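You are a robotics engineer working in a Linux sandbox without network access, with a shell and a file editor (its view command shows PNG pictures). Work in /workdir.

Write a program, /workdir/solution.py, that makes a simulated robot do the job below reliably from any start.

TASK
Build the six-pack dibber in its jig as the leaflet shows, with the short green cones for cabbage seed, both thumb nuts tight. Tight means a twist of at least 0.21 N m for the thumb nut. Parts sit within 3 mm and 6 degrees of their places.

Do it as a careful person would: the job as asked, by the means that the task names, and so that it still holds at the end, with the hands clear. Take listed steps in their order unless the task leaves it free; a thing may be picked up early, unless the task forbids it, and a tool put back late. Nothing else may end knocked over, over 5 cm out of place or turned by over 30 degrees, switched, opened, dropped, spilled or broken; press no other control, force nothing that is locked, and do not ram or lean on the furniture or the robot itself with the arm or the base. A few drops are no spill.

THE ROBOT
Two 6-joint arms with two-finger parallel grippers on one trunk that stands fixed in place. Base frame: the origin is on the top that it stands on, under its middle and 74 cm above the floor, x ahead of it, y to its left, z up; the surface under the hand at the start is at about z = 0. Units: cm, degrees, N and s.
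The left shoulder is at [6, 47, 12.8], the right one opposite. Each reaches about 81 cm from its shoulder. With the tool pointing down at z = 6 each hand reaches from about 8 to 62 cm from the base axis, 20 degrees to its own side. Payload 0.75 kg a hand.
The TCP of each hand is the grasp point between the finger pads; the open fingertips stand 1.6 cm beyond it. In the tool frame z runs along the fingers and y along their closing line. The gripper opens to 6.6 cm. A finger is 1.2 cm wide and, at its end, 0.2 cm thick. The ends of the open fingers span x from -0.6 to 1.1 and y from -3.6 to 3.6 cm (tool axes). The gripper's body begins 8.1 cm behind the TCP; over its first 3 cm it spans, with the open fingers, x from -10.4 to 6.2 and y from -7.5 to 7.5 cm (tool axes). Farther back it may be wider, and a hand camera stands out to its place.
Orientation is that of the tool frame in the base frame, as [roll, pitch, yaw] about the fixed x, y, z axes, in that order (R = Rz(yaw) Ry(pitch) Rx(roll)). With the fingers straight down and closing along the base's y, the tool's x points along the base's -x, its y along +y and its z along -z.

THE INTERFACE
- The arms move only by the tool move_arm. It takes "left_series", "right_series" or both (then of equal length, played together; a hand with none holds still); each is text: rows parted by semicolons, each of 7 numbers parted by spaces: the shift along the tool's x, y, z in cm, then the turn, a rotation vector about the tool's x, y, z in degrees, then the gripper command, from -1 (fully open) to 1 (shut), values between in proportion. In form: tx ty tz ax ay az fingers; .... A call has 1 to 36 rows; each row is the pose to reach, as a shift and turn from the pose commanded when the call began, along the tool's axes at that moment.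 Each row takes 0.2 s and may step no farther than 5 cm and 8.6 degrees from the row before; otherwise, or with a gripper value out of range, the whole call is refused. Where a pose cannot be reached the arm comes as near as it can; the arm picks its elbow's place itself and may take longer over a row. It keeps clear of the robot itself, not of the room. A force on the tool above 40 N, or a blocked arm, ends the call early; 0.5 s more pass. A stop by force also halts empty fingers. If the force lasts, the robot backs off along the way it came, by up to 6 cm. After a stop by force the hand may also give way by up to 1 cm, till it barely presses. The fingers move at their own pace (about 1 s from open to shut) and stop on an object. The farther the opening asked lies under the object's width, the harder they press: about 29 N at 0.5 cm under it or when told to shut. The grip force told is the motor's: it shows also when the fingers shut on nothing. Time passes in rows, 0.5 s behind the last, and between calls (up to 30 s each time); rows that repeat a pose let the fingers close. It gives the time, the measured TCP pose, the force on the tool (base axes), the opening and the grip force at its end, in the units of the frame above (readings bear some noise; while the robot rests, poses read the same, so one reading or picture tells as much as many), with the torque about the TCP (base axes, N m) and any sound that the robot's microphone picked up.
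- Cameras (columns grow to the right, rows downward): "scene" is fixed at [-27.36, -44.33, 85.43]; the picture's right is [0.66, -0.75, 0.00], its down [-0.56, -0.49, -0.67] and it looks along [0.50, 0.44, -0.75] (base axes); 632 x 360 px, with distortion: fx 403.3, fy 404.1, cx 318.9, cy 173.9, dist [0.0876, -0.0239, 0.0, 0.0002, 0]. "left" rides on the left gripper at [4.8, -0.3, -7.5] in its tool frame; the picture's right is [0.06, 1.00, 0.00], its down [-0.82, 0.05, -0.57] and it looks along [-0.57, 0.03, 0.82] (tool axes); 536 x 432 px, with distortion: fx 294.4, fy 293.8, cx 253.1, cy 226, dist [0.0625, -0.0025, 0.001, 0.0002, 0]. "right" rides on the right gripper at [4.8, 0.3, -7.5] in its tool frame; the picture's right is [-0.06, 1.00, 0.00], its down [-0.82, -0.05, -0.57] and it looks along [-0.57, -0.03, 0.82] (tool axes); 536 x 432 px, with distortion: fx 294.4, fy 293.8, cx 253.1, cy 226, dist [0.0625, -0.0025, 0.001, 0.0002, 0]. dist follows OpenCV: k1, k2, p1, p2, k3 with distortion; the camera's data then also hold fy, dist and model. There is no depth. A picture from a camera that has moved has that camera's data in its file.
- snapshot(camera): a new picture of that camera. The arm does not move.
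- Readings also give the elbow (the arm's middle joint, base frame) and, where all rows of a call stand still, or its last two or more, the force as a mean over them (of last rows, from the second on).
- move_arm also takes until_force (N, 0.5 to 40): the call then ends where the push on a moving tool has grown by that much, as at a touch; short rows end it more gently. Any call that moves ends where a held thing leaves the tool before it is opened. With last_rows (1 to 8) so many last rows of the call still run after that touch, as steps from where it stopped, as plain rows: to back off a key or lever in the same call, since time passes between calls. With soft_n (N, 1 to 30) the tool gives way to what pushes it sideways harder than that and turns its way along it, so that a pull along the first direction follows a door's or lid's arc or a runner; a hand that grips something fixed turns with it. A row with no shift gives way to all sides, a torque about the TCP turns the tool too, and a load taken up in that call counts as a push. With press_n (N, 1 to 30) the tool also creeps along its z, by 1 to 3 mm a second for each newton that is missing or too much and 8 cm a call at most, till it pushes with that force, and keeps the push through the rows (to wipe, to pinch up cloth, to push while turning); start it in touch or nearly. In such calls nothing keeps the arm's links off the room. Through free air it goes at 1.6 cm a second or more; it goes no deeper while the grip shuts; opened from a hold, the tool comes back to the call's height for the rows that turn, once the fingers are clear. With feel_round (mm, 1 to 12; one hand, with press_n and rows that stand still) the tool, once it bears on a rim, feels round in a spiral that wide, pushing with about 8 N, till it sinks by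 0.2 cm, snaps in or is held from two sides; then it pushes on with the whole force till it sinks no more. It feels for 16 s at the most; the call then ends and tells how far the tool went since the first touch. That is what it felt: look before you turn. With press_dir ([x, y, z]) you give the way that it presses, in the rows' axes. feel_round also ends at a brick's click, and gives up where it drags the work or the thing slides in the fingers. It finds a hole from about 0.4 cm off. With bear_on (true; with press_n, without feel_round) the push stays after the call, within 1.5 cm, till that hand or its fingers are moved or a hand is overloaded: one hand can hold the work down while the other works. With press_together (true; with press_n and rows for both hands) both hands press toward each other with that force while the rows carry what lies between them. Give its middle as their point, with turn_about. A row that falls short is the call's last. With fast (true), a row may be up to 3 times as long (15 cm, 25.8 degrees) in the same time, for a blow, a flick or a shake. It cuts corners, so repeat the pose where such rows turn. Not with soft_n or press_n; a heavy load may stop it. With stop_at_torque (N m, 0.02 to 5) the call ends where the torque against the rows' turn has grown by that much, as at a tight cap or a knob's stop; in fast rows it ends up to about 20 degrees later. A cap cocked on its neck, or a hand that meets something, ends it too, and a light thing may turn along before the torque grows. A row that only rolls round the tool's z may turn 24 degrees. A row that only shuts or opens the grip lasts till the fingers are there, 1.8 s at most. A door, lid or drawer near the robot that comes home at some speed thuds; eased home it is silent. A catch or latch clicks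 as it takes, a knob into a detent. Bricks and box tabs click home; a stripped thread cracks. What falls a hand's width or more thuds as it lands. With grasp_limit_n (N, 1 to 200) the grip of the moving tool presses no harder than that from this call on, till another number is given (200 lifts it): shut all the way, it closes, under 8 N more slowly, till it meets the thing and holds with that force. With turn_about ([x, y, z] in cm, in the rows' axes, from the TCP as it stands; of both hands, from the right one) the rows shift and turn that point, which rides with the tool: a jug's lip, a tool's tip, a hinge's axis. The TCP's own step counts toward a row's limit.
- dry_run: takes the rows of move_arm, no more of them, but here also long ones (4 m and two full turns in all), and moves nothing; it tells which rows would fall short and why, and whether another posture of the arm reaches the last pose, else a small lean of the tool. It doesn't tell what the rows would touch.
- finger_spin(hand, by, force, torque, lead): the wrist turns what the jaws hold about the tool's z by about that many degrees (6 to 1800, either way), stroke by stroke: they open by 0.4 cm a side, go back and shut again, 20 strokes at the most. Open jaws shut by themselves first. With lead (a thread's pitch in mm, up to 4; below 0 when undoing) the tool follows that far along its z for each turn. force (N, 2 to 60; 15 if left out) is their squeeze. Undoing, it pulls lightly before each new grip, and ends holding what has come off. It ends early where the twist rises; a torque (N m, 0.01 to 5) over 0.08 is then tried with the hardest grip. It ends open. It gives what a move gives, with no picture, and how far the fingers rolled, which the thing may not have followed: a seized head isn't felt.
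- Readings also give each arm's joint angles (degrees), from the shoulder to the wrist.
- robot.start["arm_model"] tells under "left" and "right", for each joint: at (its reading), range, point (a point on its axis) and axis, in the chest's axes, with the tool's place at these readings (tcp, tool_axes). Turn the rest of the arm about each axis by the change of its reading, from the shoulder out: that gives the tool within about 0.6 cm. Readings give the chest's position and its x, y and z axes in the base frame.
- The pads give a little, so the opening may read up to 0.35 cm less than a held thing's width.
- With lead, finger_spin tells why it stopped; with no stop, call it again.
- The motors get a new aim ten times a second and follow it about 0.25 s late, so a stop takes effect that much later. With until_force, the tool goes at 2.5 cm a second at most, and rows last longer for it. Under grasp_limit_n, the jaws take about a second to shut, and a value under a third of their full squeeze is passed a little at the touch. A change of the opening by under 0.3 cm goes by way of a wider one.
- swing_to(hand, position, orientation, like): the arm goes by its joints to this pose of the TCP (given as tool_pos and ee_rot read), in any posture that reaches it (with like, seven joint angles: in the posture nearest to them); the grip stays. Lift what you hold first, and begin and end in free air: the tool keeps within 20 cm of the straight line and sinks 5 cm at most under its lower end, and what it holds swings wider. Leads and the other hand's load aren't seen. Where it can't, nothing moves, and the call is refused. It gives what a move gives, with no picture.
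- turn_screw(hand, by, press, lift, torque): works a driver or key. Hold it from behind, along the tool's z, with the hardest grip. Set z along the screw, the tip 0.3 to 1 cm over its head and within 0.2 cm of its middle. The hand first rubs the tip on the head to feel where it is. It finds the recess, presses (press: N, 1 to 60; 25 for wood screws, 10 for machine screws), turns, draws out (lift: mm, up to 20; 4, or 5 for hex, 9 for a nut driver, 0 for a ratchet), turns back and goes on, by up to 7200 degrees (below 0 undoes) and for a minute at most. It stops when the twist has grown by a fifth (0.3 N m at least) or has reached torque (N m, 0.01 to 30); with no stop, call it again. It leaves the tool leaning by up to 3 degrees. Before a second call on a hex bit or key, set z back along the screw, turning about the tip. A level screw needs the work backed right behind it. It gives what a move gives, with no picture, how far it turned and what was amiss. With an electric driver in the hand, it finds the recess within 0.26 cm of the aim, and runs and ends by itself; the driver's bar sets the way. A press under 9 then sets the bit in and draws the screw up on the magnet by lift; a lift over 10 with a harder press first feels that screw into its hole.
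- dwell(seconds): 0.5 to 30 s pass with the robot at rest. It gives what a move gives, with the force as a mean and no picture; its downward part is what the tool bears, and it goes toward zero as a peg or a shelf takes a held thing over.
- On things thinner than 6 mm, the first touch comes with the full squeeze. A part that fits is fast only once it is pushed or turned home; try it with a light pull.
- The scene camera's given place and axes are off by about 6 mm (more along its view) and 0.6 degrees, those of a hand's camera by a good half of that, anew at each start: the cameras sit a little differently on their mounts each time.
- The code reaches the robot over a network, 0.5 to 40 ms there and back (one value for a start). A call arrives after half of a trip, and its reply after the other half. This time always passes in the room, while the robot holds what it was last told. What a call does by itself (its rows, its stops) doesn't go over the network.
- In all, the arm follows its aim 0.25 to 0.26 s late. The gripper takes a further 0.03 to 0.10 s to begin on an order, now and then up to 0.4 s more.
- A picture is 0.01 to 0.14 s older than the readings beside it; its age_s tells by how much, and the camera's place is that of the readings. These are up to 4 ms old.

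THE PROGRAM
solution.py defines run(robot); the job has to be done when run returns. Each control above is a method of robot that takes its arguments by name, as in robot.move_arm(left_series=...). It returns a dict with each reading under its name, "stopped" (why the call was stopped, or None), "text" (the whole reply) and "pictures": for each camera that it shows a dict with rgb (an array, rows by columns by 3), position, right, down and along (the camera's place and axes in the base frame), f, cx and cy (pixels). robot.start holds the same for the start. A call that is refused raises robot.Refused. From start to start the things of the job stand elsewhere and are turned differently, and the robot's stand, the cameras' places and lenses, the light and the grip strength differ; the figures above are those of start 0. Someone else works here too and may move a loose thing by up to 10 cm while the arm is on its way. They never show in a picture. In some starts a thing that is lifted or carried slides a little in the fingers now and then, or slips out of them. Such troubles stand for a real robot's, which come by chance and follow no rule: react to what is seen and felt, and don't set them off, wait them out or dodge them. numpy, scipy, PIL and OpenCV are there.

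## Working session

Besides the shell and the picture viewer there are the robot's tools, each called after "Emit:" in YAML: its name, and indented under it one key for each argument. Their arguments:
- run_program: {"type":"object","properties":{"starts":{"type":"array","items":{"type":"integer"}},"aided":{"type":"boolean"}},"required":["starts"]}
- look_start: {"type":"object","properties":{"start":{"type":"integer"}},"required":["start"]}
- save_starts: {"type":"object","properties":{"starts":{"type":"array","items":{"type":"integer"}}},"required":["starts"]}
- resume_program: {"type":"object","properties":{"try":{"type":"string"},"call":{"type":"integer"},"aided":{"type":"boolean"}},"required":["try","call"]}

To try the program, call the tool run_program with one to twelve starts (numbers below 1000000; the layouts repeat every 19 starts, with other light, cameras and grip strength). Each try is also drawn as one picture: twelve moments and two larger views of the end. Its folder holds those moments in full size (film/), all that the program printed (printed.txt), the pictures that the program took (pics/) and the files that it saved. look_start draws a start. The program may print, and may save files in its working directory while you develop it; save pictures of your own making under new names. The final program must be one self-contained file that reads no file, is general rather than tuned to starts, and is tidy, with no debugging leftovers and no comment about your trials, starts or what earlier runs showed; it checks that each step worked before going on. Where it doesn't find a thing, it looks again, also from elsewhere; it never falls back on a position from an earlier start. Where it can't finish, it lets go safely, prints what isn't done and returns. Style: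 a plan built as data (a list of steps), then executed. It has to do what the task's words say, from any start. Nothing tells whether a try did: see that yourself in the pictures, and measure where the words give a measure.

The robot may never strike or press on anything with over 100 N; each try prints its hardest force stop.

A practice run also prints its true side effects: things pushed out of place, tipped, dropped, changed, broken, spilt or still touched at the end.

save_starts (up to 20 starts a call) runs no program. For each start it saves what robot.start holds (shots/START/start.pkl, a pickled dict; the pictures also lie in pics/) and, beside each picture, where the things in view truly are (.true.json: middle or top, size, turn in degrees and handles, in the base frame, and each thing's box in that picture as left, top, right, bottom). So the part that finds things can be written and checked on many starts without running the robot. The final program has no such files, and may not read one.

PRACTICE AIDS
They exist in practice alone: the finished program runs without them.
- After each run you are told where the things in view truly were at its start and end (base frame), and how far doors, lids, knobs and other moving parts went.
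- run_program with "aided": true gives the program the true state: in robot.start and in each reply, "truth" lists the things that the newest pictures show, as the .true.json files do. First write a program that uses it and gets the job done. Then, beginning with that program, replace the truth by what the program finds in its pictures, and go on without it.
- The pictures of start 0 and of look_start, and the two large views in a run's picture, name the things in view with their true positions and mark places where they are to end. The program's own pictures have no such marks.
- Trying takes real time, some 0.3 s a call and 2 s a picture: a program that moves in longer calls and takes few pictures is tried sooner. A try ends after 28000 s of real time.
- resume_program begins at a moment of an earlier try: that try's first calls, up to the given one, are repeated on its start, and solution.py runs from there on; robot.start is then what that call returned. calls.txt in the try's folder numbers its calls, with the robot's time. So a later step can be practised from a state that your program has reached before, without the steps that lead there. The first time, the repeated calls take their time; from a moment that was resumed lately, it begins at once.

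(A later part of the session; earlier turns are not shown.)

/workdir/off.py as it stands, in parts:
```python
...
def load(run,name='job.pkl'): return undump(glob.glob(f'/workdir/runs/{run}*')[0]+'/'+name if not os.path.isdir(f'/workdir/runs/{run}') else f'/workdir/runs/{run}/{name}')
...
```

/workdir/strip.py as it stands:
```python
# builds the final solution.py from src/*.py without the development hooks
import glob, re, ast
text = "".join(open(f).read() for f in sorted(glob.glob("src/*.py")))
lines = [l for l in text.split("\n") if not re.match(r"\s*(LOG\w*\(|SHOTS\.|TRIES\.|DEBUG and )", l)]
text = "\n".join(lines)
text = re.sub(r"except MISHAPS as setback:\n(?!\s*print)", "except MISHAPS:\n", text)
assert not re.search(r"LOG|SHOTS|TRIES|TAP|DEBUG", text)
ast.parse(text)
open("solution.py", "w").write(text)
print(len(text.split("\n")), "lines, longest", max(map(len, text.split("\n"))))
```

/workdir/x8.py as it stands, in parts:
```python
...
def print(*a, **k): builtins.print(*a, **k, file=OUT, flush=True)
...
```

Emit:
resume_program:
  try: "033_start100"
  call: 1134
  aided: true

```text
start 100: the program ran to its end; ended at 1945 s after 122 calls; force stops 0; side effects: none; picture: runs/035_start100/film.png
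truly, at the start (base frame, cm): short cone middle [26.2, 3.1, 2.0], turned -178.0 degrees; short cone middle [35.6, 36.2, 2.0], turned -22.0 degrees; short cone middle [44.7, 22.4, 2.0], turned -90.0 degrees; short cone middle [25.1, -1.0, 2.0], turned -125.0 degrees; short cone middle [43.4, 10.0, 2.0], turned 150.0 degrees; keeper plate middle [12.1, -21.8, 0.6], turned -35.0 degrees; dibber handle middle [48.4, -39.3, 1.0], turned -179.0 degrees; spacer middle [26.0, -8.7, 2.0], turned 30.0 degrees; spacer middle [50.3, -31.0, 2.0], turned -174.0 degrees; thumb nut middle [23.1, 1.7, 0.9], turned -12.0 degrees; thumb nut middle [30.7, 1.7, 0.9], turned 141.0 degrees; dibber plate middle [40.0, -5.0, 9.7], turned -90.0 degrees; long cone middle [35.6, 24.3, 4.1], turned -90.0 degrees; cone block middle [38.0, 22.0, 3.1], turned -90.0 degrees; long cone middle [40.4, 28.9, 4.1], turned -90.0 degrees; leaflet middle [61.8, 4.5, 13.3], turned -78.0 degrees
truly, at the end (base frame, cm): keeper plate middle [40.0, -4.9, 7.3], turned 89.0 degrees; dibber handle middle [40.0, -5.0, 12.9], turned -91.0 degrees; spacer middle [40.1, 2.5, 9.9], turned 63.0 degrees; spacer middle [39.9, -12.3, 9.9], turned -84.0 degrees; thumb nut middle [39.9, -12.4, 14.7], turned -3.0 degrees; thumb nut middle [40.1, 2.4, 14.8], turned 139.0 degrees; dibber plate middle [40.0, -5.0, 9.7], turned -91.0 degrees; leaflet middle [61.8, 4.5, 13.3], turned -78.0 degrees; cone block middle [38.0, 22.0, 3.1], turned -90.0 degrees; long cone middle [35.6, 24.3, 4.1], turned -90.0 degrees; long cone middle [40.4, 28.9, 4.1], turned -90.0 degrees
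100 nut 0 right tilt 0 open-hand 0.01 (net twist, true turn): [(0.41, 0)]
100 nut 1 left tilt -13 open-hand 0.01 (net twist, true turn): [(0.2, 1), (0.21, 1), (0.37, 2)]
```

Emit:
resume_program:
  try: "033_start101"
  call: 923
  aided: true

```text
start 101: the program ran to its end; ended at 1719 s after 111 calls; force stops 0; side effects: none; picture: runs/036_start101/film.png
truly, at the start (base frame, cm): short cone middle [20.8, 33.3, 2.0], turned 92.0 degrees; short cone middle [38.2, 36.5, 2.0], turned 82.0 degrees; short cone middle [10.4, 10.7, 2.0], turned 14.0 degrees; short cone middle [36.1, 19.3, 2.0], turned 46.0 degrees; short cone middle [16.8, 25.3, 2.0], turned -36.0 degrees; short cone middle [41.8, 3.9, 2.0], turned 28.0 degrees; keeper plate middle [12.8, -28.3, 0.6], turned 111.0 degrees; dibber handle middle [11.5, -13.1, 1.0], turned 15.0 degrees; spacer middle [40.4, 17.1, 2.0], turned -64.0 degrees; thumb nut middle [15.5, 35.8, 0.9], turned -10.0 degrees; thumb nut middle [10.2, 7.3, 0.9], turned -25.0 degrees; dibber plate middle [30.0, 5.0, 9.7], turned -90.0 degrees; long cone middle [25.6, 34.3, 4.1], turned -90.0 degrees; cone block middle [28.0, 32.0, 3.1], turned -90.0 degrees; long cone middle [30.4, 38.9, 4.1], turned -90.0 degrees; leaflet middle [57.2, 4.1, 13.3], turned -92.0 degrees
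truly, at the end (base frame, cm): short cone middle [32.1, 9.1, 4.7], turned 105.0 degrees; keeper plate middle [30.0, 5.0, 7.3], turned -91.0 degrees; dibber handle middle [30.1, 5.0, 12.9], turned 89.0 degrees; spacer middle [30.1, 12.4, 9.9], turned -172.0 degrees; spacer middle [29.9, -2.3, 9.9], turned 33.0 degrees; thumb nut middle [29.9, -2.4, 14.8], turned 64.0 degrees; thumb nut middle [30.1, 12.4, 14.8], turned 83.0 degrees; dibber plate middle [30.0, 5.0, 9.7], turned -91.0 degrees; cone block middle [28.0, 32.0, 3.1], turned -90.0 degrees; long cone middle [25.6, 34.3, 4.1], turned -90.0 degrees; leaflet middle [57.2, 4.1, 13.3], turned -92.0 degrees; long cone middle [30.4, 38.9, 4.1], turned -90.0 degrees
101 nut 0 right tilt 0 open-hand 0.02 (net twist, true turn): [(0.58, 0)]
101 nut 1 left tilt 0 open-hand 0.02 (net twist, true turn): [(0.16, 1), (0.35, 1)]
```

Emit:
resume_program:
  try: "033_start102"
  call: 922
  aided: true

```text
start 102: the program ran to its end; ended at 1860 s after 117 calls; force stops 0; side effects: none; picture: runs/037_start102/film.png
truly, at the start (base frame, cm): short cone middle [38.1, 28.3, 2.0], turned 126.0 degrees; short cone middle [22.0, -7.4, 2.0], turned 50.0 degrees; short cone middle [20.6, -15.3, 2.0], turned -5.0 degrees; short cone middle [21.0, 26.5, 2.0], turned 91.0 degrees; short cone middle [18.5, 7.7, 2.0], turned -88.0 degrees; short cone middle [39.0, 17.9, 2.0], turned 26.0 degrees; keeper plate middle [17.0, -29.3, 0.6], turned -59.0 degrees; dibber handle middle [28.9, -32.6, 1.0], turned -98.0 degrees; spacer middle [47.2, -27.2, 2.0], turned 43.0 degrees; spacer middle [60.3, -29.5, 2.0], turned -126.0 degrees; thumb nut middle [46.3, -7.4, 0.9], turned -24.0 degrees; thumb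 nut middle [46.7, -20.9, 0.9], turned -178.0 degrees; dibber plate middle [30.0, -5.0, 9.7], turned -90.0 degrees; long cone middle [25.6, 24.3, 4.1], turned -90.0 degrees; cone block middle [28.0, 22.0, 3.1], turned -90.0 degrees; long cone middle [30.4, 28.9, 4.1], turned -90.0 degrees
truly, at the end (base frame, cm): short cone middle [27.9, -4.9, 4.7], turned 75.0 degrees; short cone middle [27.8, -8.9, 4.7], turned 76.0 degrees; short cone middle [28.0, -0.8, 4.7], turned 73.0 degrees; keeper plate middle [30.0, -4.9, 7.3], turned -91.0 degrees; dibber handle middle [30.1, -4.9, 12.9], turned -90.0 degrees; spacer middle [30.1, 2.5, 9.9], turned 40.0 degrees; spacer middle [29.9, -12.3, 9.9], turned 55.0 degrees; thumb nut middle [30.1, 2.4, 14.8], turned 76.0 degrees; thumb nut middle [29.9, -12.4, 14.7], turned 129.0 degrees; dibber plate middle [30.0, -5.0, 9.7], turned -91.0 degrees; cone block middle [28.0, 22.0, 3.1], turned -90.0 degrees; long cone middle [25.6, 24.3, 4.1], turned -90.0 degrees; long cone middle [30.4, 28.9, 4.1], turned -90.0 degrees; leaflet middle [59.8, -3.1, 13.3], turned -90.0 degrees
102 nut 0 right tilt 0 open-hand 0.02 (net twist, true turn): [(0.19, 0), (0.28, 0), (0.55, 0)]
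102 nut 1 left tilt 0 open-hand 0.01 (net twist, true turn): [(0.38, 0)]
```

Emit:
resume_program:
  try: "033_start103"
  call: 880
  aided: true

```text
start 103: the program ran to its end; ended at 1763 s after 107 calls; force stops 0; side effects: none; picture: runs/038_start103/film.png
truly, at the start (base frame, cm): short cone middle [14.5, 29.2, 2.0], turned -72.0 degrees; short cone middle [32.5, 11.7, 1.4], turned 80.0 degrees; short cone middle [36.4, 9.9, 2.0], turned -45.0 degrees; short cone middle [20.9, 14.2, 2.0], turned 18.0 degrees; short cone middle [31.6, 18.1, 2.0], turned 81.0 degrees; short cone middle [22.0, -12.1, 2.0], turned 73.0 degrees; keeper plate middle [17.8, -25.6, 0.6], turned -85.0 degrees; dibber handle middle [35.4, -11.5, 1.0], turned 96.0 degrees; spacer middle [30.8, -34.7, 2.0], turned 127.0 degrees; spacer middle [26.8, -18.2, 2.0], turned 48.0 degrees; thumb nut middle [32.0, -26.8, 0.9], turned -170.0 degrees; thumb nut middle [8.1, -19.7, 0.9], turned -31.0 degrees; dibber plate middle [25.0, 0.0, 9.7], turned -90.0 degrees; long cone middle [25.1, 30.5, 4.1], turned -81.0 degrees; cone block middle [27.8, 28.6, 3.1], turned -81.0 degrees; leaflet middle [53.0, 2.5, 13.3], turned -82.0 degrees
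truly, at the end (base frame, cm): short cone middle [22.9, 0.1, 4.7], turned 12.0 degrees; short cone middle [22.9, -4.0, 4.7], turned 40.0 degrees; short cone middle [22.9, 4.1, 4.7], turned -16.0 degrees; keeper plate middle [25.0, 0.1, 7.3], turned -91.0 degrees; dibber handle middle [25.1, 0.1, 12.9], turned 89.0 degrees; spacer middle [24.9, -7.3, 9.9], turned -159.0 degrees; spacer middle [25.1, 7.5, 9.9], turned 58.0 degrees; thumb nut middle [24.9, -7.4, 14.8], turned -53.0 degrees; thumb nut middle [25.1, 7.4, 14.8], turned 53.0 degrees; dibber plate middle [25.0, 0.0, 9.7], turned -91.0 degrees; long cone middle [25.1, 30.5, 4.1], turned -81.0 degrees; cone block middle [27.8, 28.6, 3.1], turned -81.0 degrees; leaflet middle [53.0, 2.5, 13.3], turned -82.0 degrees; long cone middle [29.2, 35.8, 4.1], turned -81.0 degrees
103 nut 0 right tilt 0 open-hand 0.01 (net twist, true turn): [(0.46, 0)]
103 nut 1 left tilt 0 open-hand 0.01 (net twist, true turn): [(0.36, 2)]
```

Emit:
resume_program:
  try: "033_start104"
  call: 1098
  aided: true

```text
start 104: the program ran to its end; ended at 1948 s after 119 calls; force stops 0; side effects: none; picture: runs/039_start104/film.png
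truly, at the start (base frame, cm): short cone middle [35.1, 10.3, 2.0], turned -137.0 degrees; short cone middle [47.8, 29.4, 2.0], turned 167.0 degrees; short cone middle [51.4, 17.6, 2.0], turned 3.0 degrees; short cone middle [26.0, 12.7, 2.0], turned -60.0 degrees; short cone middle [27.5, 24.1, 2.0], turned 115.0 degrees; short cone middle [36.1, 35.1, 2.0], turned -107.0 degrees; keeper plate middle [21.5, -15.9, 0.6], turned 128.0 degrees; dibber handle middle [29.1, -40.8, 1.0], turned -163.0 degrees; spacer middle [40.5, -31.6, 2.0], turned -65.0 degrees; spacer middle [48.5, -0.9, 2.0], turned -37.0 degrees; thumb nut middle [50.3, -20.2, 0.9], turned -148.0 degrees; thumb nut middle [43.1, -23.0, 0.9], turned 115.0 degrees; dibber plate middle [40.0, -5.0, 9.7], turned -90.0 degrees; long cone middle [35.6, 26.8, 4.1], turned -88.0 degrees; cone block middle [38.1, 24.5, 3.1], turned -88.0 degrees; long cone middle [40.3, 31.5, 4.1], turned -88.0 degrees
truly, at the end (base frame, cm): short cone middle [38.0, -5.0, 4.7], turned -166.0 degrees; short cone middle [38.0, -0.9, 4.7], turned -99.0 degrees; keeper plate middle [40.0, -4.9, 7.3], turned -91.0 degrees; dibber handle middle [40.1, -4.9, 12.9], turned -91.0 degrees; spacer middle [39.9, -12.3, 9.9], turned 48.0 degrees; spacer middle [40.1, 2.5, 9.9], turned -141.0 degrees; thumb nut middle [40.1, 2.4, 14.8], turned -105.0 degrees; thumb nut middle [39.9, -12.4, 14.7], turned 108.0 degrees; dibber plate middle [40.0, -5.0, 9.7], turned -91.0 degrees; cone block middle [38.1, 24.5, 3.1], turned -88.0 degrees; long cone middle [35.6, 26.8, 4.1], turned -88.0 degrees; leaflet middle [64.6, -11.9, 13.3], turned -92.0 degrees; long cone middle [40.3, 31.5, 4.1], turned -88.0 degrees
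104 nut 0 right tilt 0 open-hand 0.01 (net twist, true turn): [(0.54, 1)]
104 nut 1 left tilt -13 open-hand 0.01 (net twist, true turn): [(0.3, 1), (0.61, 2)]
```

Emit:
resume_program:
  try: "033_start105"
  call: 980
  aided: true

```text
start 105: the program ran to its end; ended at 1723 s after 106 calls; force stops 0; side effects: none; picture: runs/040_start105/film.png
truly, at the start (base frame, cm): short cone middle [22.0, 27.8, 2.0], turned 18.0 degrees; short cone middle [27.8, 33.2, 2.0], turned -44.0 degrees; short cone middle [35.2, 7.7, 2.0], turned -3.0 degrees; short cone middle [46.3, 15.1, 2.0], turned 35.0 degrees; short cone middle [18.9, 16.5, 2.0], turned 120.0 degrees; short cone middle [25.2, 17.6, 2.0], turned -100.0 degrees; keeper plate middle [23.0, -34.4, 0.6], turned 156.0 degrees; dibber handle middle [44.3, -29.1, 1.0], turned -99.0 degrees; spacer middle [46.4, -13.5, 2.0], turned -68.0 degrees; spacer middle [19.6, -12.7, 2.0], turned -41.0 degrees; thumb nut middle [12.9, -9.2, 0.9], turned -75.0 degrees; thumb nut middle [26.7, -48.3, 0.9], turned 166.0 degrees; long cone middle [35.3, 18.4, 4.1], turned -67.0 degrees; cone block middle [38.4, 17.2, 3.1], turned -67.0 degrees; long cone middle [38.0, 24.5, 4.1], turned -67.0 degrees; dibber plate middle [35.0, -10.0, 9.7], turned -90.0 degrees
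truly, at the end (base frame, cm): short cone middle [36.9, -14.0, 4.7], turned -75.0 degrees; short cone middle [37.1, -5.8, 4.7], turned 134.0 degrees; short cone middle [37.0, -10.1, 4.7], turned -15.0 degrees; keeper plate middle [35.0, -9.9, 7.3], turned -90.0 degrees; dibber handle middle [35.1, -9.9, 12.9], turned -91.0 degrees; spacer middle [34.9, -17.3, 9.8], turned -22.0 degrees; spacer middle [35.1, -2.5, 9.9], turned -20.0 degrees; thumb nut middle [34.9, -17.4, 14.7], turned -99.0 degrees; thumb nut middle [35.1, -2.6, 14.8], turned 114.0 degrees; dibber plate middle [35.0, -10.0, 9.7], turned -91.0 degrees; long cone middle [35.3, 18.4, 4.1], turned -67.0 degrees; cone block middle [38.4, 17.2, 3.1], turned -67.0 degrees; long cone middle [38.0, 24.5, 4.1], turned -67.0 degrees; leaflet middle [63.1, -15.5, 13.3], turned -95.0 degrees
105 nut 0 right tilt 0 open-hand 0.00 (net twist, true turn): [(0.56, 0)]
105 nut 1 right tilt 0 open-hand 0.01 (net twist, true turn): [(0.35, 2)]
```

Emit:
resume_program:
  try: "033_start106"
  call: 991
  aided: true

```text
start 106: the program ran to its end; ended at 1747 s after 108 calls; force stops 0; side effects: none; picture: runs/041_start106/film.png
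truly, at the start (base frame, cm): short cone middle [42.0, 26.3, 2.0], turned -43.0 degrees; short cone middle [46.2, -2.9, 2.0], turned 86.0 degrees; short cone middle [24.3, -24.3, 0.8], turned 46.0 degrees; short cone middle [43.1, 19.3, 2.0], turned -123.0 degrees; short cone middle [20.1, 19.4, 2.0], turned -98.0 degrees; short cone middle [23.6, 14.7, 2.0], turned 52.0 degrees; keeper plate middle [44.8, -35.0, 0.6], turned 90.0 degrees; dibber handle middle [30.8, -36.7, 1.0], turned -104.0 degrees; spacer middle [13.8, -17.7, 2.0], turned 129.0 degrees; spacer middle [42.6, -7.4, 2.0], turned 55.0 degrees; thumb nut middle [45.3, 8.9, 0.9], turned -17.0 degrees; thumb nut middle [5.6, -29.0, 0.9], turned -17.0 degrees; long cone middle [30.6, 19.3, 4.1], turned -90.0 degrees; dibber plate middle [35.0, -10.0, 9.7], turned -90.0 degrees; cone block middle [33.0, 17.0, 3.1], turned -90.0 degrees; long cone middle [35.4, 23.9, 4.1], turned -90.0 degrees
truly, at the end (base frame, cm): short cone middle [37.1, -10.1, 4.7], turned 85.0 degrees; short cone middle [37.0, -14.2, 4.7], turned -83.0 degrees; short cone middle [37.1, -6.0, 4.7], turned 39.0 degrees; keeper plate middle [35.0, -10.0, 7.3], turned 89.0 degrees; dibber handle middle [35.0, -10.1, 12.9], turned -91.0 degrees; spacer middle [35.1, -2.7, 9.9], turned 161.0 degrees; spacer middle [34.9, -17.4, 9.9], turned 156.0 degrees; thumb nut middle [35.1, -2.7, 14.8], turned 53.0 degrees; thumb nut middle [34.9, -17.5, 14.7], turned -106.0 degrees; dibber plate middle [35.0, -10.1, 9.7], turned -91.0 degrees; cone block middle [33.0, 17.0, 3.1], turned -90.0 degrees; long cone middle [30.6, 19.3, 4.1], turned -90.0 degrees; long cone middle [35.4, 23.9, 4.1], turned -90.0 degrees; leaflet middle [64.3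, -12.5, 13.3], turned -84.0 degrees
106 nut 0 right tilt 0 open-hand 0.02 (net twist, true turn): [(0.38, 0)]
106 nut 1 right tilt 0 open-hand 0.01 (net twist, true turn): [(0.37, 2)]
```

Emit:
resume_program:
  try: "033_start107"
  call: 1064
  aided: true

```text
start 107: the program ran to its end; ended at 1886 s after 124 calls; force stops 0; side effects: none; picture: runs/042_start107/film.png
truly, at the start (base frame, cm): short cone middle [31.5, 34.1, 2.0], turned 157.0 degrees; short cone middle [50.2, 21.3, 2.0], turned 94.0 degrees; short cone middle [28.2, 12.3, 2.0], turned -121.0 degrees; short cone middle [32.1, -4.3, 2.0], turned -145.0 degrees; short cone middle [30.5, 20.9, 2.0], turned 115.0 degrees; short cone middle [46.7, 11.6, 2.0], turned 51.0 degrees; keeper plate middle [31.8, -29.5, 0.6], turned 82.0 degrees; dibber handle middle [39.9, -35.4, 1.0], turned -91.0 degrees; spacer middle [53.1, -6.9, 2.0], turned 47.0 degrees; spacer middle [14.0, -24.0, 2.0], turned -15.0 degrees; thumb nut middle [49.0, 18.8, 0.9], turned 57.0 degrees; thumb nut middle [24.3, -11.3, 0.9], turned -176.0 degrees; dibber plate middle [40.0, -5.0, 9.7], turned -90.0 degrees; long cone middle [34.9, 25.2, 4.1], turned -92.0 degrees; cone block middle [37.2, 22.8, 3.1], turned -92.0 degrees; long cone middle [39.8, 29.6, 4.1], turned -92.0 degrees
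truly, at the end (base frame, cm): keeper plate middle [40.0, -5.1, 7.3], turned -90.0 degrees; dibber handle middle [40.0, -5.1, 12.9], turned -91.0 degrees; spacer middle [40.1, 2.4, 9.9], turned 9.0 degrees; spacer middle [39.9, -12.5, 9.9], turned 68.0 degrees; thumb nut middle [40.1, 2.3, 14.8], turned 161.0 degrees; thumb nut middle [39.9, -12.5, 14.7], turned -135.0 degrees; dibber plate middle [40.0, -5.1, 9.7], turned -91.0 degrees; cone block middle [37.2, 22.8, 3.1], turned -92.0 degrees; long cone middle [34.9, 25.2, 4.1], turned -92.0 degrees; leaflet middle [66.7, -7.5, 13.3], turned -88.0 degrees; long cone middle [39.8, 29.6, 4.1], turned -92.0 degrees
107 nut 0 right tilt 0 open-hand 0.02 (net twist, true turn): [(0.39, 0)]
107 nut 1 left tilt -13 open-hand 0.01 (net twist, true turn): [(0.2, 1), (0.15, 1), (0.1, 1), (0.11, 1), (0.33, 1)]
```

Emit:
resume_program:
  try: "033_start108"
  call: 1275
  aided: true

```text
start 108: the program ran to its end; ended at 2134 s after 124 calls; force stops 0; side effects: none; picture: runs/043_start108/film.png
truly, at the start (base frame, cm): short cone middle [51.9, 25.3, 2.0], turned -175.0 degrees; short cone middle [38.2, 44.0, 2.0], turned 127.0 degrees; short cone middle [49.7, 14.4, 2.0], turned -82.0 degrees; short cone middle [31.5, 0.5, 2.0], turned 144.0 degrees; short cone middle [28.1, 27.6, 2.0], turned -155.0 degrees; short cone middle [26.5, 39.8, 2.0], turned -57.0 degrees; keeper plate middle [29.9, -25.9, 0.6], turned -85.0 degrees; dibber handle middle [55.7, -31.0, 1.0], turned -173.0 degrees; spacer middle [17.9, -23.3, 2.0], turned 74.0 degrees; spacer middle [50.1, -3.6, 2.0], turned 169.0 degrees; thumb nut middle [14.9, -1.8, 0.9], turned -125.0 degrees; thumb nut middle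 [50.1, 10.1, 0.9], turned -17.0 degrees; dibber plate middle [40.0, 5.0, 9.7], turned -90.0 degrees; long cone middle [35.6, 34.3, 4.1], turned -90.0 degrees; cone block middle [38.0, 32.0, 3.1], turned -90.0 degrees; long cone middle [40.4, 38.9, 4.1], turned -90.0 degrees
truly, at the end (base frame, cm): short cone middle [42.1, 9.1, 4.7], turned -35.0 degrees; keeper plate middle [40.1, 4.9, 7.3], turned -91.0 degrees; dibber handle middle [40.0, 4.9, 12.9], turned -91.0 degrees; spacer middle [40.1, 12.4, 9.9], turned 120.0 degrees; thumb nut middle [40.1, 12.3, 14.8], turned -175.0 degrees; dibber plate middle [40.0, 4.9, 9.7], turned -91.0 degrees; cone block middle [38.0, 32.0, 3.1], turned -90.0 degrees; long cone middle [35.6, 34.3, 4.1], turned -90.0 degrees; leaflet middle [66.6, 3.5, 13.3], turned -95.0 degrees; long cone middle [40.4, 38.9, 4.1], turned -90.0 degrees
108 nut 0 right tilt -13 open-hand 0.00 (net twist, true turn): [(0.34, 0)]
108 nut 1 left tilt 0 open-hand 0.02 (net twist, true turn): [(0.09, 0), (0.28, 1), (0.37, 3)]
```

Emit:
resume_program:
  try: "033_start109"
  call: 1119
  aided: true

```text
start 109: the program ran to its end; ended at 1829 s after 112 calls; force stops 0; side effects: none; picture: runs/044_start109/film.png
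truly, at the start (base frame, cm): short cone middle [10.6, 21.8, 2.0], turned 104.0 degrees; short cone middle [30.4, 11.5, 2.0], turned 103.0 degrees; short cone middle [31.2, 28.5, 2.0], turned -97.0 degrees; short cone middle [14.2, 14.3, 2.0], turned 163.0 degrees; short cone middle [17.1, 34.1, 2.0], turned 16.0 degrees; short cone middle [16.8, 5.6, 2.0], turned -59.0 degrees; keeper plate middle [12.2, -31.3, 0.6], turned 51.0 degrees; dibber handle middle [28.4, -30.9, 1.0], turned 79.0 degrees; spacer middle [34.4, -23.3, 2.0], turned -24.0 degrees; spacer middle [45.9, -28.0, 2.0], turned 172.0 degrees; thumb nut middle [36.2, -15.8, 0.9], turned 64.0 degrees; dibber plate middle [25.0, -5.0, 9.7], turned -90.0 degrees; leaflet middle [52.8, 0.8, 13.3], turned -89.0 degrees; cone block middle [23.0, 22.0, 3.1], turned -90.0 degrees; long cone middle [20.6, 24.3, 4.1], turned -90.0 degrees; long cone middle [25.4, 28.9, 4.1], turned -90.0 degrees
truly, at the end (base frame, cm): short cone middle [27.1, -0.9, 4.7], turned 21.0 degrees; keeper plate middle [25.0, -5.0, 7.3], turned 90.0 degrees; dibber handle middle [25.1, -4.9, 12.9], turned 89.0 degrees; spacer middle [24.9, -12.4, 9.9], turned 65.0 degrees; spacer middle [25.1, 2.4, 9.9], turned -115.0 degrees; thumb nut middle [24.9, -12.4, 14.7], turned 36.0 degrees; thumb nut middle [25.1, 2.4, 14.8], turned -6.0 degrees; dibber plate middle [25.0, -5.0, 9.7], turned -91.0 degrees; cone block middle [23.0, 22.0, 3.1], turned -90.0 degrees; long cone middle [20.6, 24.3, 4.1], turned -90.0 degrees; leaflet middle [52.8, 0.8, 13.3], turned -89.0 degrees; long cone middle [25.4, 28.9, 4.1], turned -90.0 degrees
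109 nut 0 right tilt 0 open-hand 0.02 (net twist, true turn): [(0.5, 0)]
109 nut 1 left tilt 0 open-hand 0.01 (net twist, true turn): [(0.34, 1)]
```

Emit:
resume_program:
  try: "033_start110"
  call: 774
  aided: true

```text
start 110: the program ran to its end; ended at 1615 s after 119 calls; force stops 0; side effects: none; picture: runs/045_start110/film.png
truly, at the start (base frame, cm): short cone middle [20.2, 40.1, 2.0], turned -115.0 degrees; short cone middle [39.1, 12.9, 2.0], turned 36.0 degrees; short cone middle [40.0, 35.7, 2.0], turned 146.0 degrees; short cone middle [18.6, 3.5, 2.0], turned -107.0 degrees; short cone middle [41.1, 6.8, 2.0], turned -128.0 degrees; short cone middle [38.6, 20.0, 2.0], turned 125.0 degrees; keeper plate middle [47.1, -29.6, 0.6], turned 122.0 degrees; dibber handle middle [28.2, -20.8, 1.0], turned 9.0 degrees; spacer middle [22.5, 5.2, 2.0], turned -161.0 degrees; spacer middle [20.7, 15.1, 2.0], turned 146.0 degrees; thumb nut middle [38.7, 27.1, 0.9], turned 132.0 degrees; thumb nut middle [15.7, -31.4, 0.9], turned 44.0 degrees; long cone middle [25.6, 34.3, 4.1], turned -90.0 degrees; cone block middle [28.0, 32.0, 3.1], turned -90.0 degrees; long cone middle [30.4, 38.9, 4.1], turned -90.0 degrees; dibber plate middle [30.0, 5.0, 9.7], turned -90.0 degrees
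truly, at the end (base frame, cm): short cone middle [32.1, 9.0, 4.7], turned -4.0 degrees; keeper plate middle [30.1, 5.0, 7.3], turned 89.0 degrees; dibber handle middle [30.0, 5.0, 12.9], turned 89.0 degrees; spacer middle [29.9, -2.4, 9.9], turned -69.0 degrees; spacer middle [30.1, 12.4, 9.9], turned -171.0 degrees; thumb nut middle [30.1, 12.3, 14.8], turned -124.0 degrees; thumb nut middle [29.9, -2.5, 14.8], turned 114.0 degrees; dibber plate middle [30.0, 4.9, 9.7], turned -91.0 degrees; cone block middle [28.0, 32.0, 3.1], turned -90.0 degrees; long cone middle [25.6, 34.3, 4.1], turned -90.0 degrees; leaflet middle [57.9, 13.6, 13.3], turned -100.0 degrees; long cone middle [30.4, 38.9, 4.1], turned -90.0 degrees
110 nut 0 right tilt 0 open-hand 0.01 (net twist, true turn): [(0.19, 0), (0.3, 0), (0.54, 0)]
110 nut 1 left tilt 0 open-hand 0.02 (net twist, true turn): [(0.28, 0), (0.46, 0)]
```

```bash
cd /workdir; cp final_033.py solution.py; cmp solution.py runs/033_start100/solution.py && echo "solution.py is the tried version"; grep -n "open(\|pickle\|import \|truth\|#" solution.py | cut -c1-110
cat > m2.py <<'EOF'
# m2 run : calls of the program's pictures, with the hand and camera place; marks the runs of five far views (a search)
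import sys, glob, json
for d in sorted(glob.glob('runs/033_start*')):
    P=sorted((int(f.split('/')[-1].split('_')[0]),f) for f in glob.glob(d+'/pics/*.json') if not f.split('/')[-1].startswith('000'))
    z=[json.load(open(f))['position'][2] for _,f in P]; out=[]; i=30
    while i<len(P)-4:
        n=1
        while i+n<len(P) and P[i+n][0]-P[i+n-1][0]<=6 and z[i+n]>21 and z[i]>21: n+=1
        if n>=5: out.append((P[i][0],P[i+n-1][0],n))
        i+=n
    print(d[-3:],out)
EOF
python m2.py
```

```text
solution.py is the tried version
7:from collections import namedtuple
8:from contextlib import suppress
10:import cv2
11:import numpy as np
12:from scipy.ndimage import gaussian_filter1d
13:from scipy.optimize import linear_sum_assignment
14:from scipy.spatial.transform import Rotation
16:# ---------------------------------------------------------------- geometry
119:# ---------------------------------------------------------------- the arms
208:# ---------------------------------------------------------------- seeing
416:# ---------------------------------------------------------------- moving
556:# ---------------------------------------------------------------- the jig and what stands about
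674:# ---------------------------------------------------------------- the parts
897:# ---------------------------------------------------------------- routes and viewpoints
982:# ---------------------------------------------------------------- choosing how to carry a part
1113:# ---------------------------------------------------------------- the bench
1288:# ---------------------------------------------------------------- handling the parts
1536:# ---------------------------------------------------------------- the thumb nuts
1622:# ---------------------------------------------------------------- the steps
100 [(374, 386, 6), (1160, 1193, 15)]
101 [(125, 135, 5), (946, 980, 15)]
102 [(100, 111, 5), (942, 976, 15)]
103 [(217, 230, 6), (897, 932, 15)]
104 [(150, 160, 5), (1121, 1155, 15)]
105 [(1002, 1037, 15)]
106 [(1014, 1048, 15)]
107 [(145, 156, 5), (1088, 1122, 15)]
108 [(430, 453, 9), (1301, 1335, 15)]
109 [(1139, 1174, 15)]
110 [(792, 827, 15)]
111 [(1150, 1165, 7), (1326, 1359, 15)]
```

```bash
cd /workdir; cat > m3.py <<'EOF'
import glob, cv2, numpy as np
rows=[]
for s,at,offs in ((100,374,(-1,0,1,2,3,4)),(101,125,(-3,-2,-1,0,1,2)),(102,100,(-3,-2,-1,0,1,2)),(103,217,(-4,-3,-2,-1,0,2)),(104,150,(-3,-2,-1,0,1,2)),(107,145,(-3,-2,-1,0,1,2)),(108,430,(-1,0,1,2,3,4)),(111,1150,(-2,-1,0,1,2,3))):
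    P=sorted((int(f.split('/')[-1].split('_')[0]),f) for f in glob.glob(f'runs/033_start{s}/pics/*.png'))
    i=[n for n,_ in P].index(at); t=[]
    for o in offs:
        im=cv2.resize(cv2.imread(P[i+o][1]),(214,172),interpolation=cv2.INTER_AREA); cv2.putText(im,f'{s}:{P[i+o][0]}',(3,14),0,0.5,(0,0,255),1); t.append(im)
    rows.append(np.hstack(t))
cv2.imwrite('v.png',np.vstack(rows))
EOF
python m3.py
```

```text
(no output)
```

View /workdir/v.png

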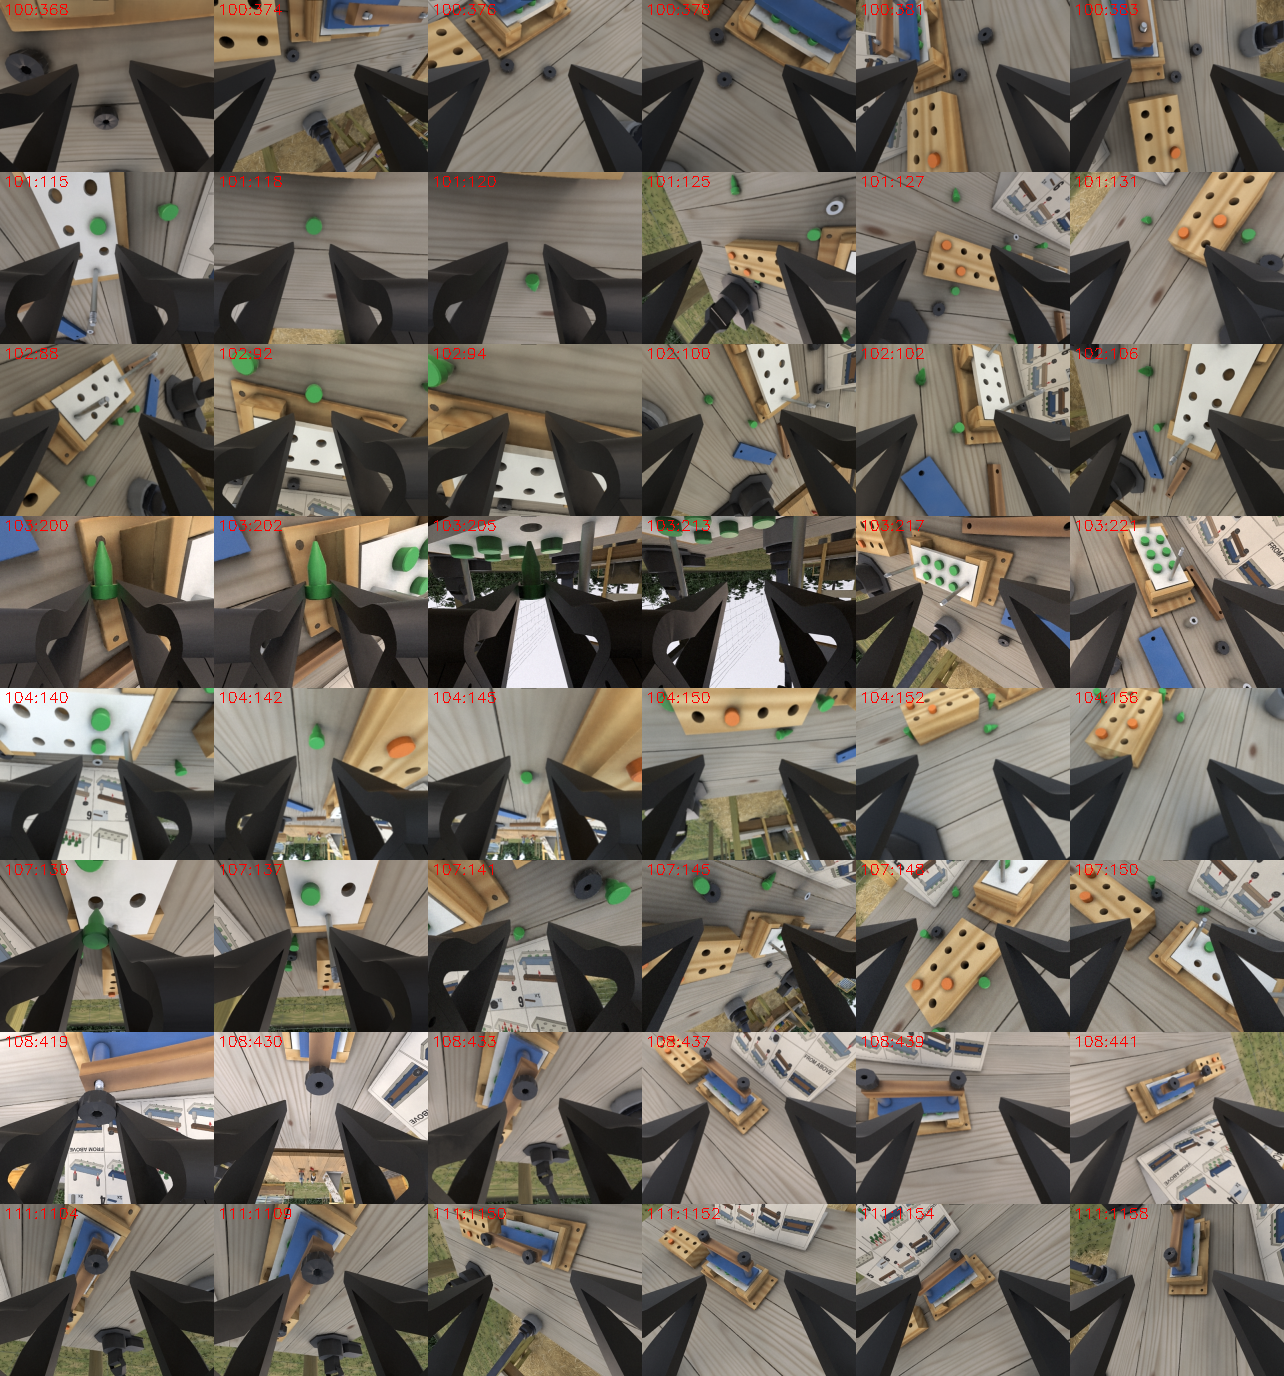

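```bash
cd /workdir; python - <<'EOF'
import glob, cv2, numpy as np
P=sorted((int(f.split('/')[-1].split('_')[0]),f) for f in glob.glob('runs/033_start108/pics/*.png'))
P=[p for p in P if 222<=p[0]<=300][:18]; t=[]
for n,f in P:
    im=cv2.resize(cv2.imread(f),(214,172),interpolation=cv2.INTER_AREA); cv2.putText(im,str(n),(3,14),0,0.5,(0,0,255),1); t.append(im)
while len(t)%6: t.append(t[0]*0)
cv2.imwrite('v.png',np.vstack([np.hstack(t[i:i+6]) for i in range(0,len(t),6)]))
EOF
cmp solution.py final_033.py && python -c "import solution; print('imports;', len(solution.PLAN), 'steps')"
```

```text
imports; 15 steps
```

View /workdir/v.png

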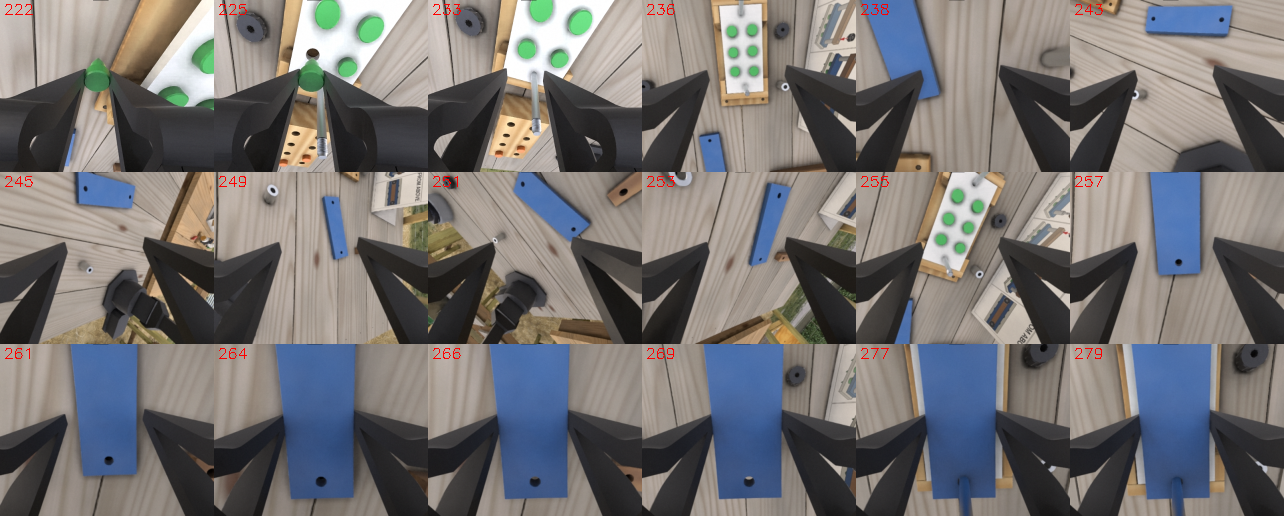

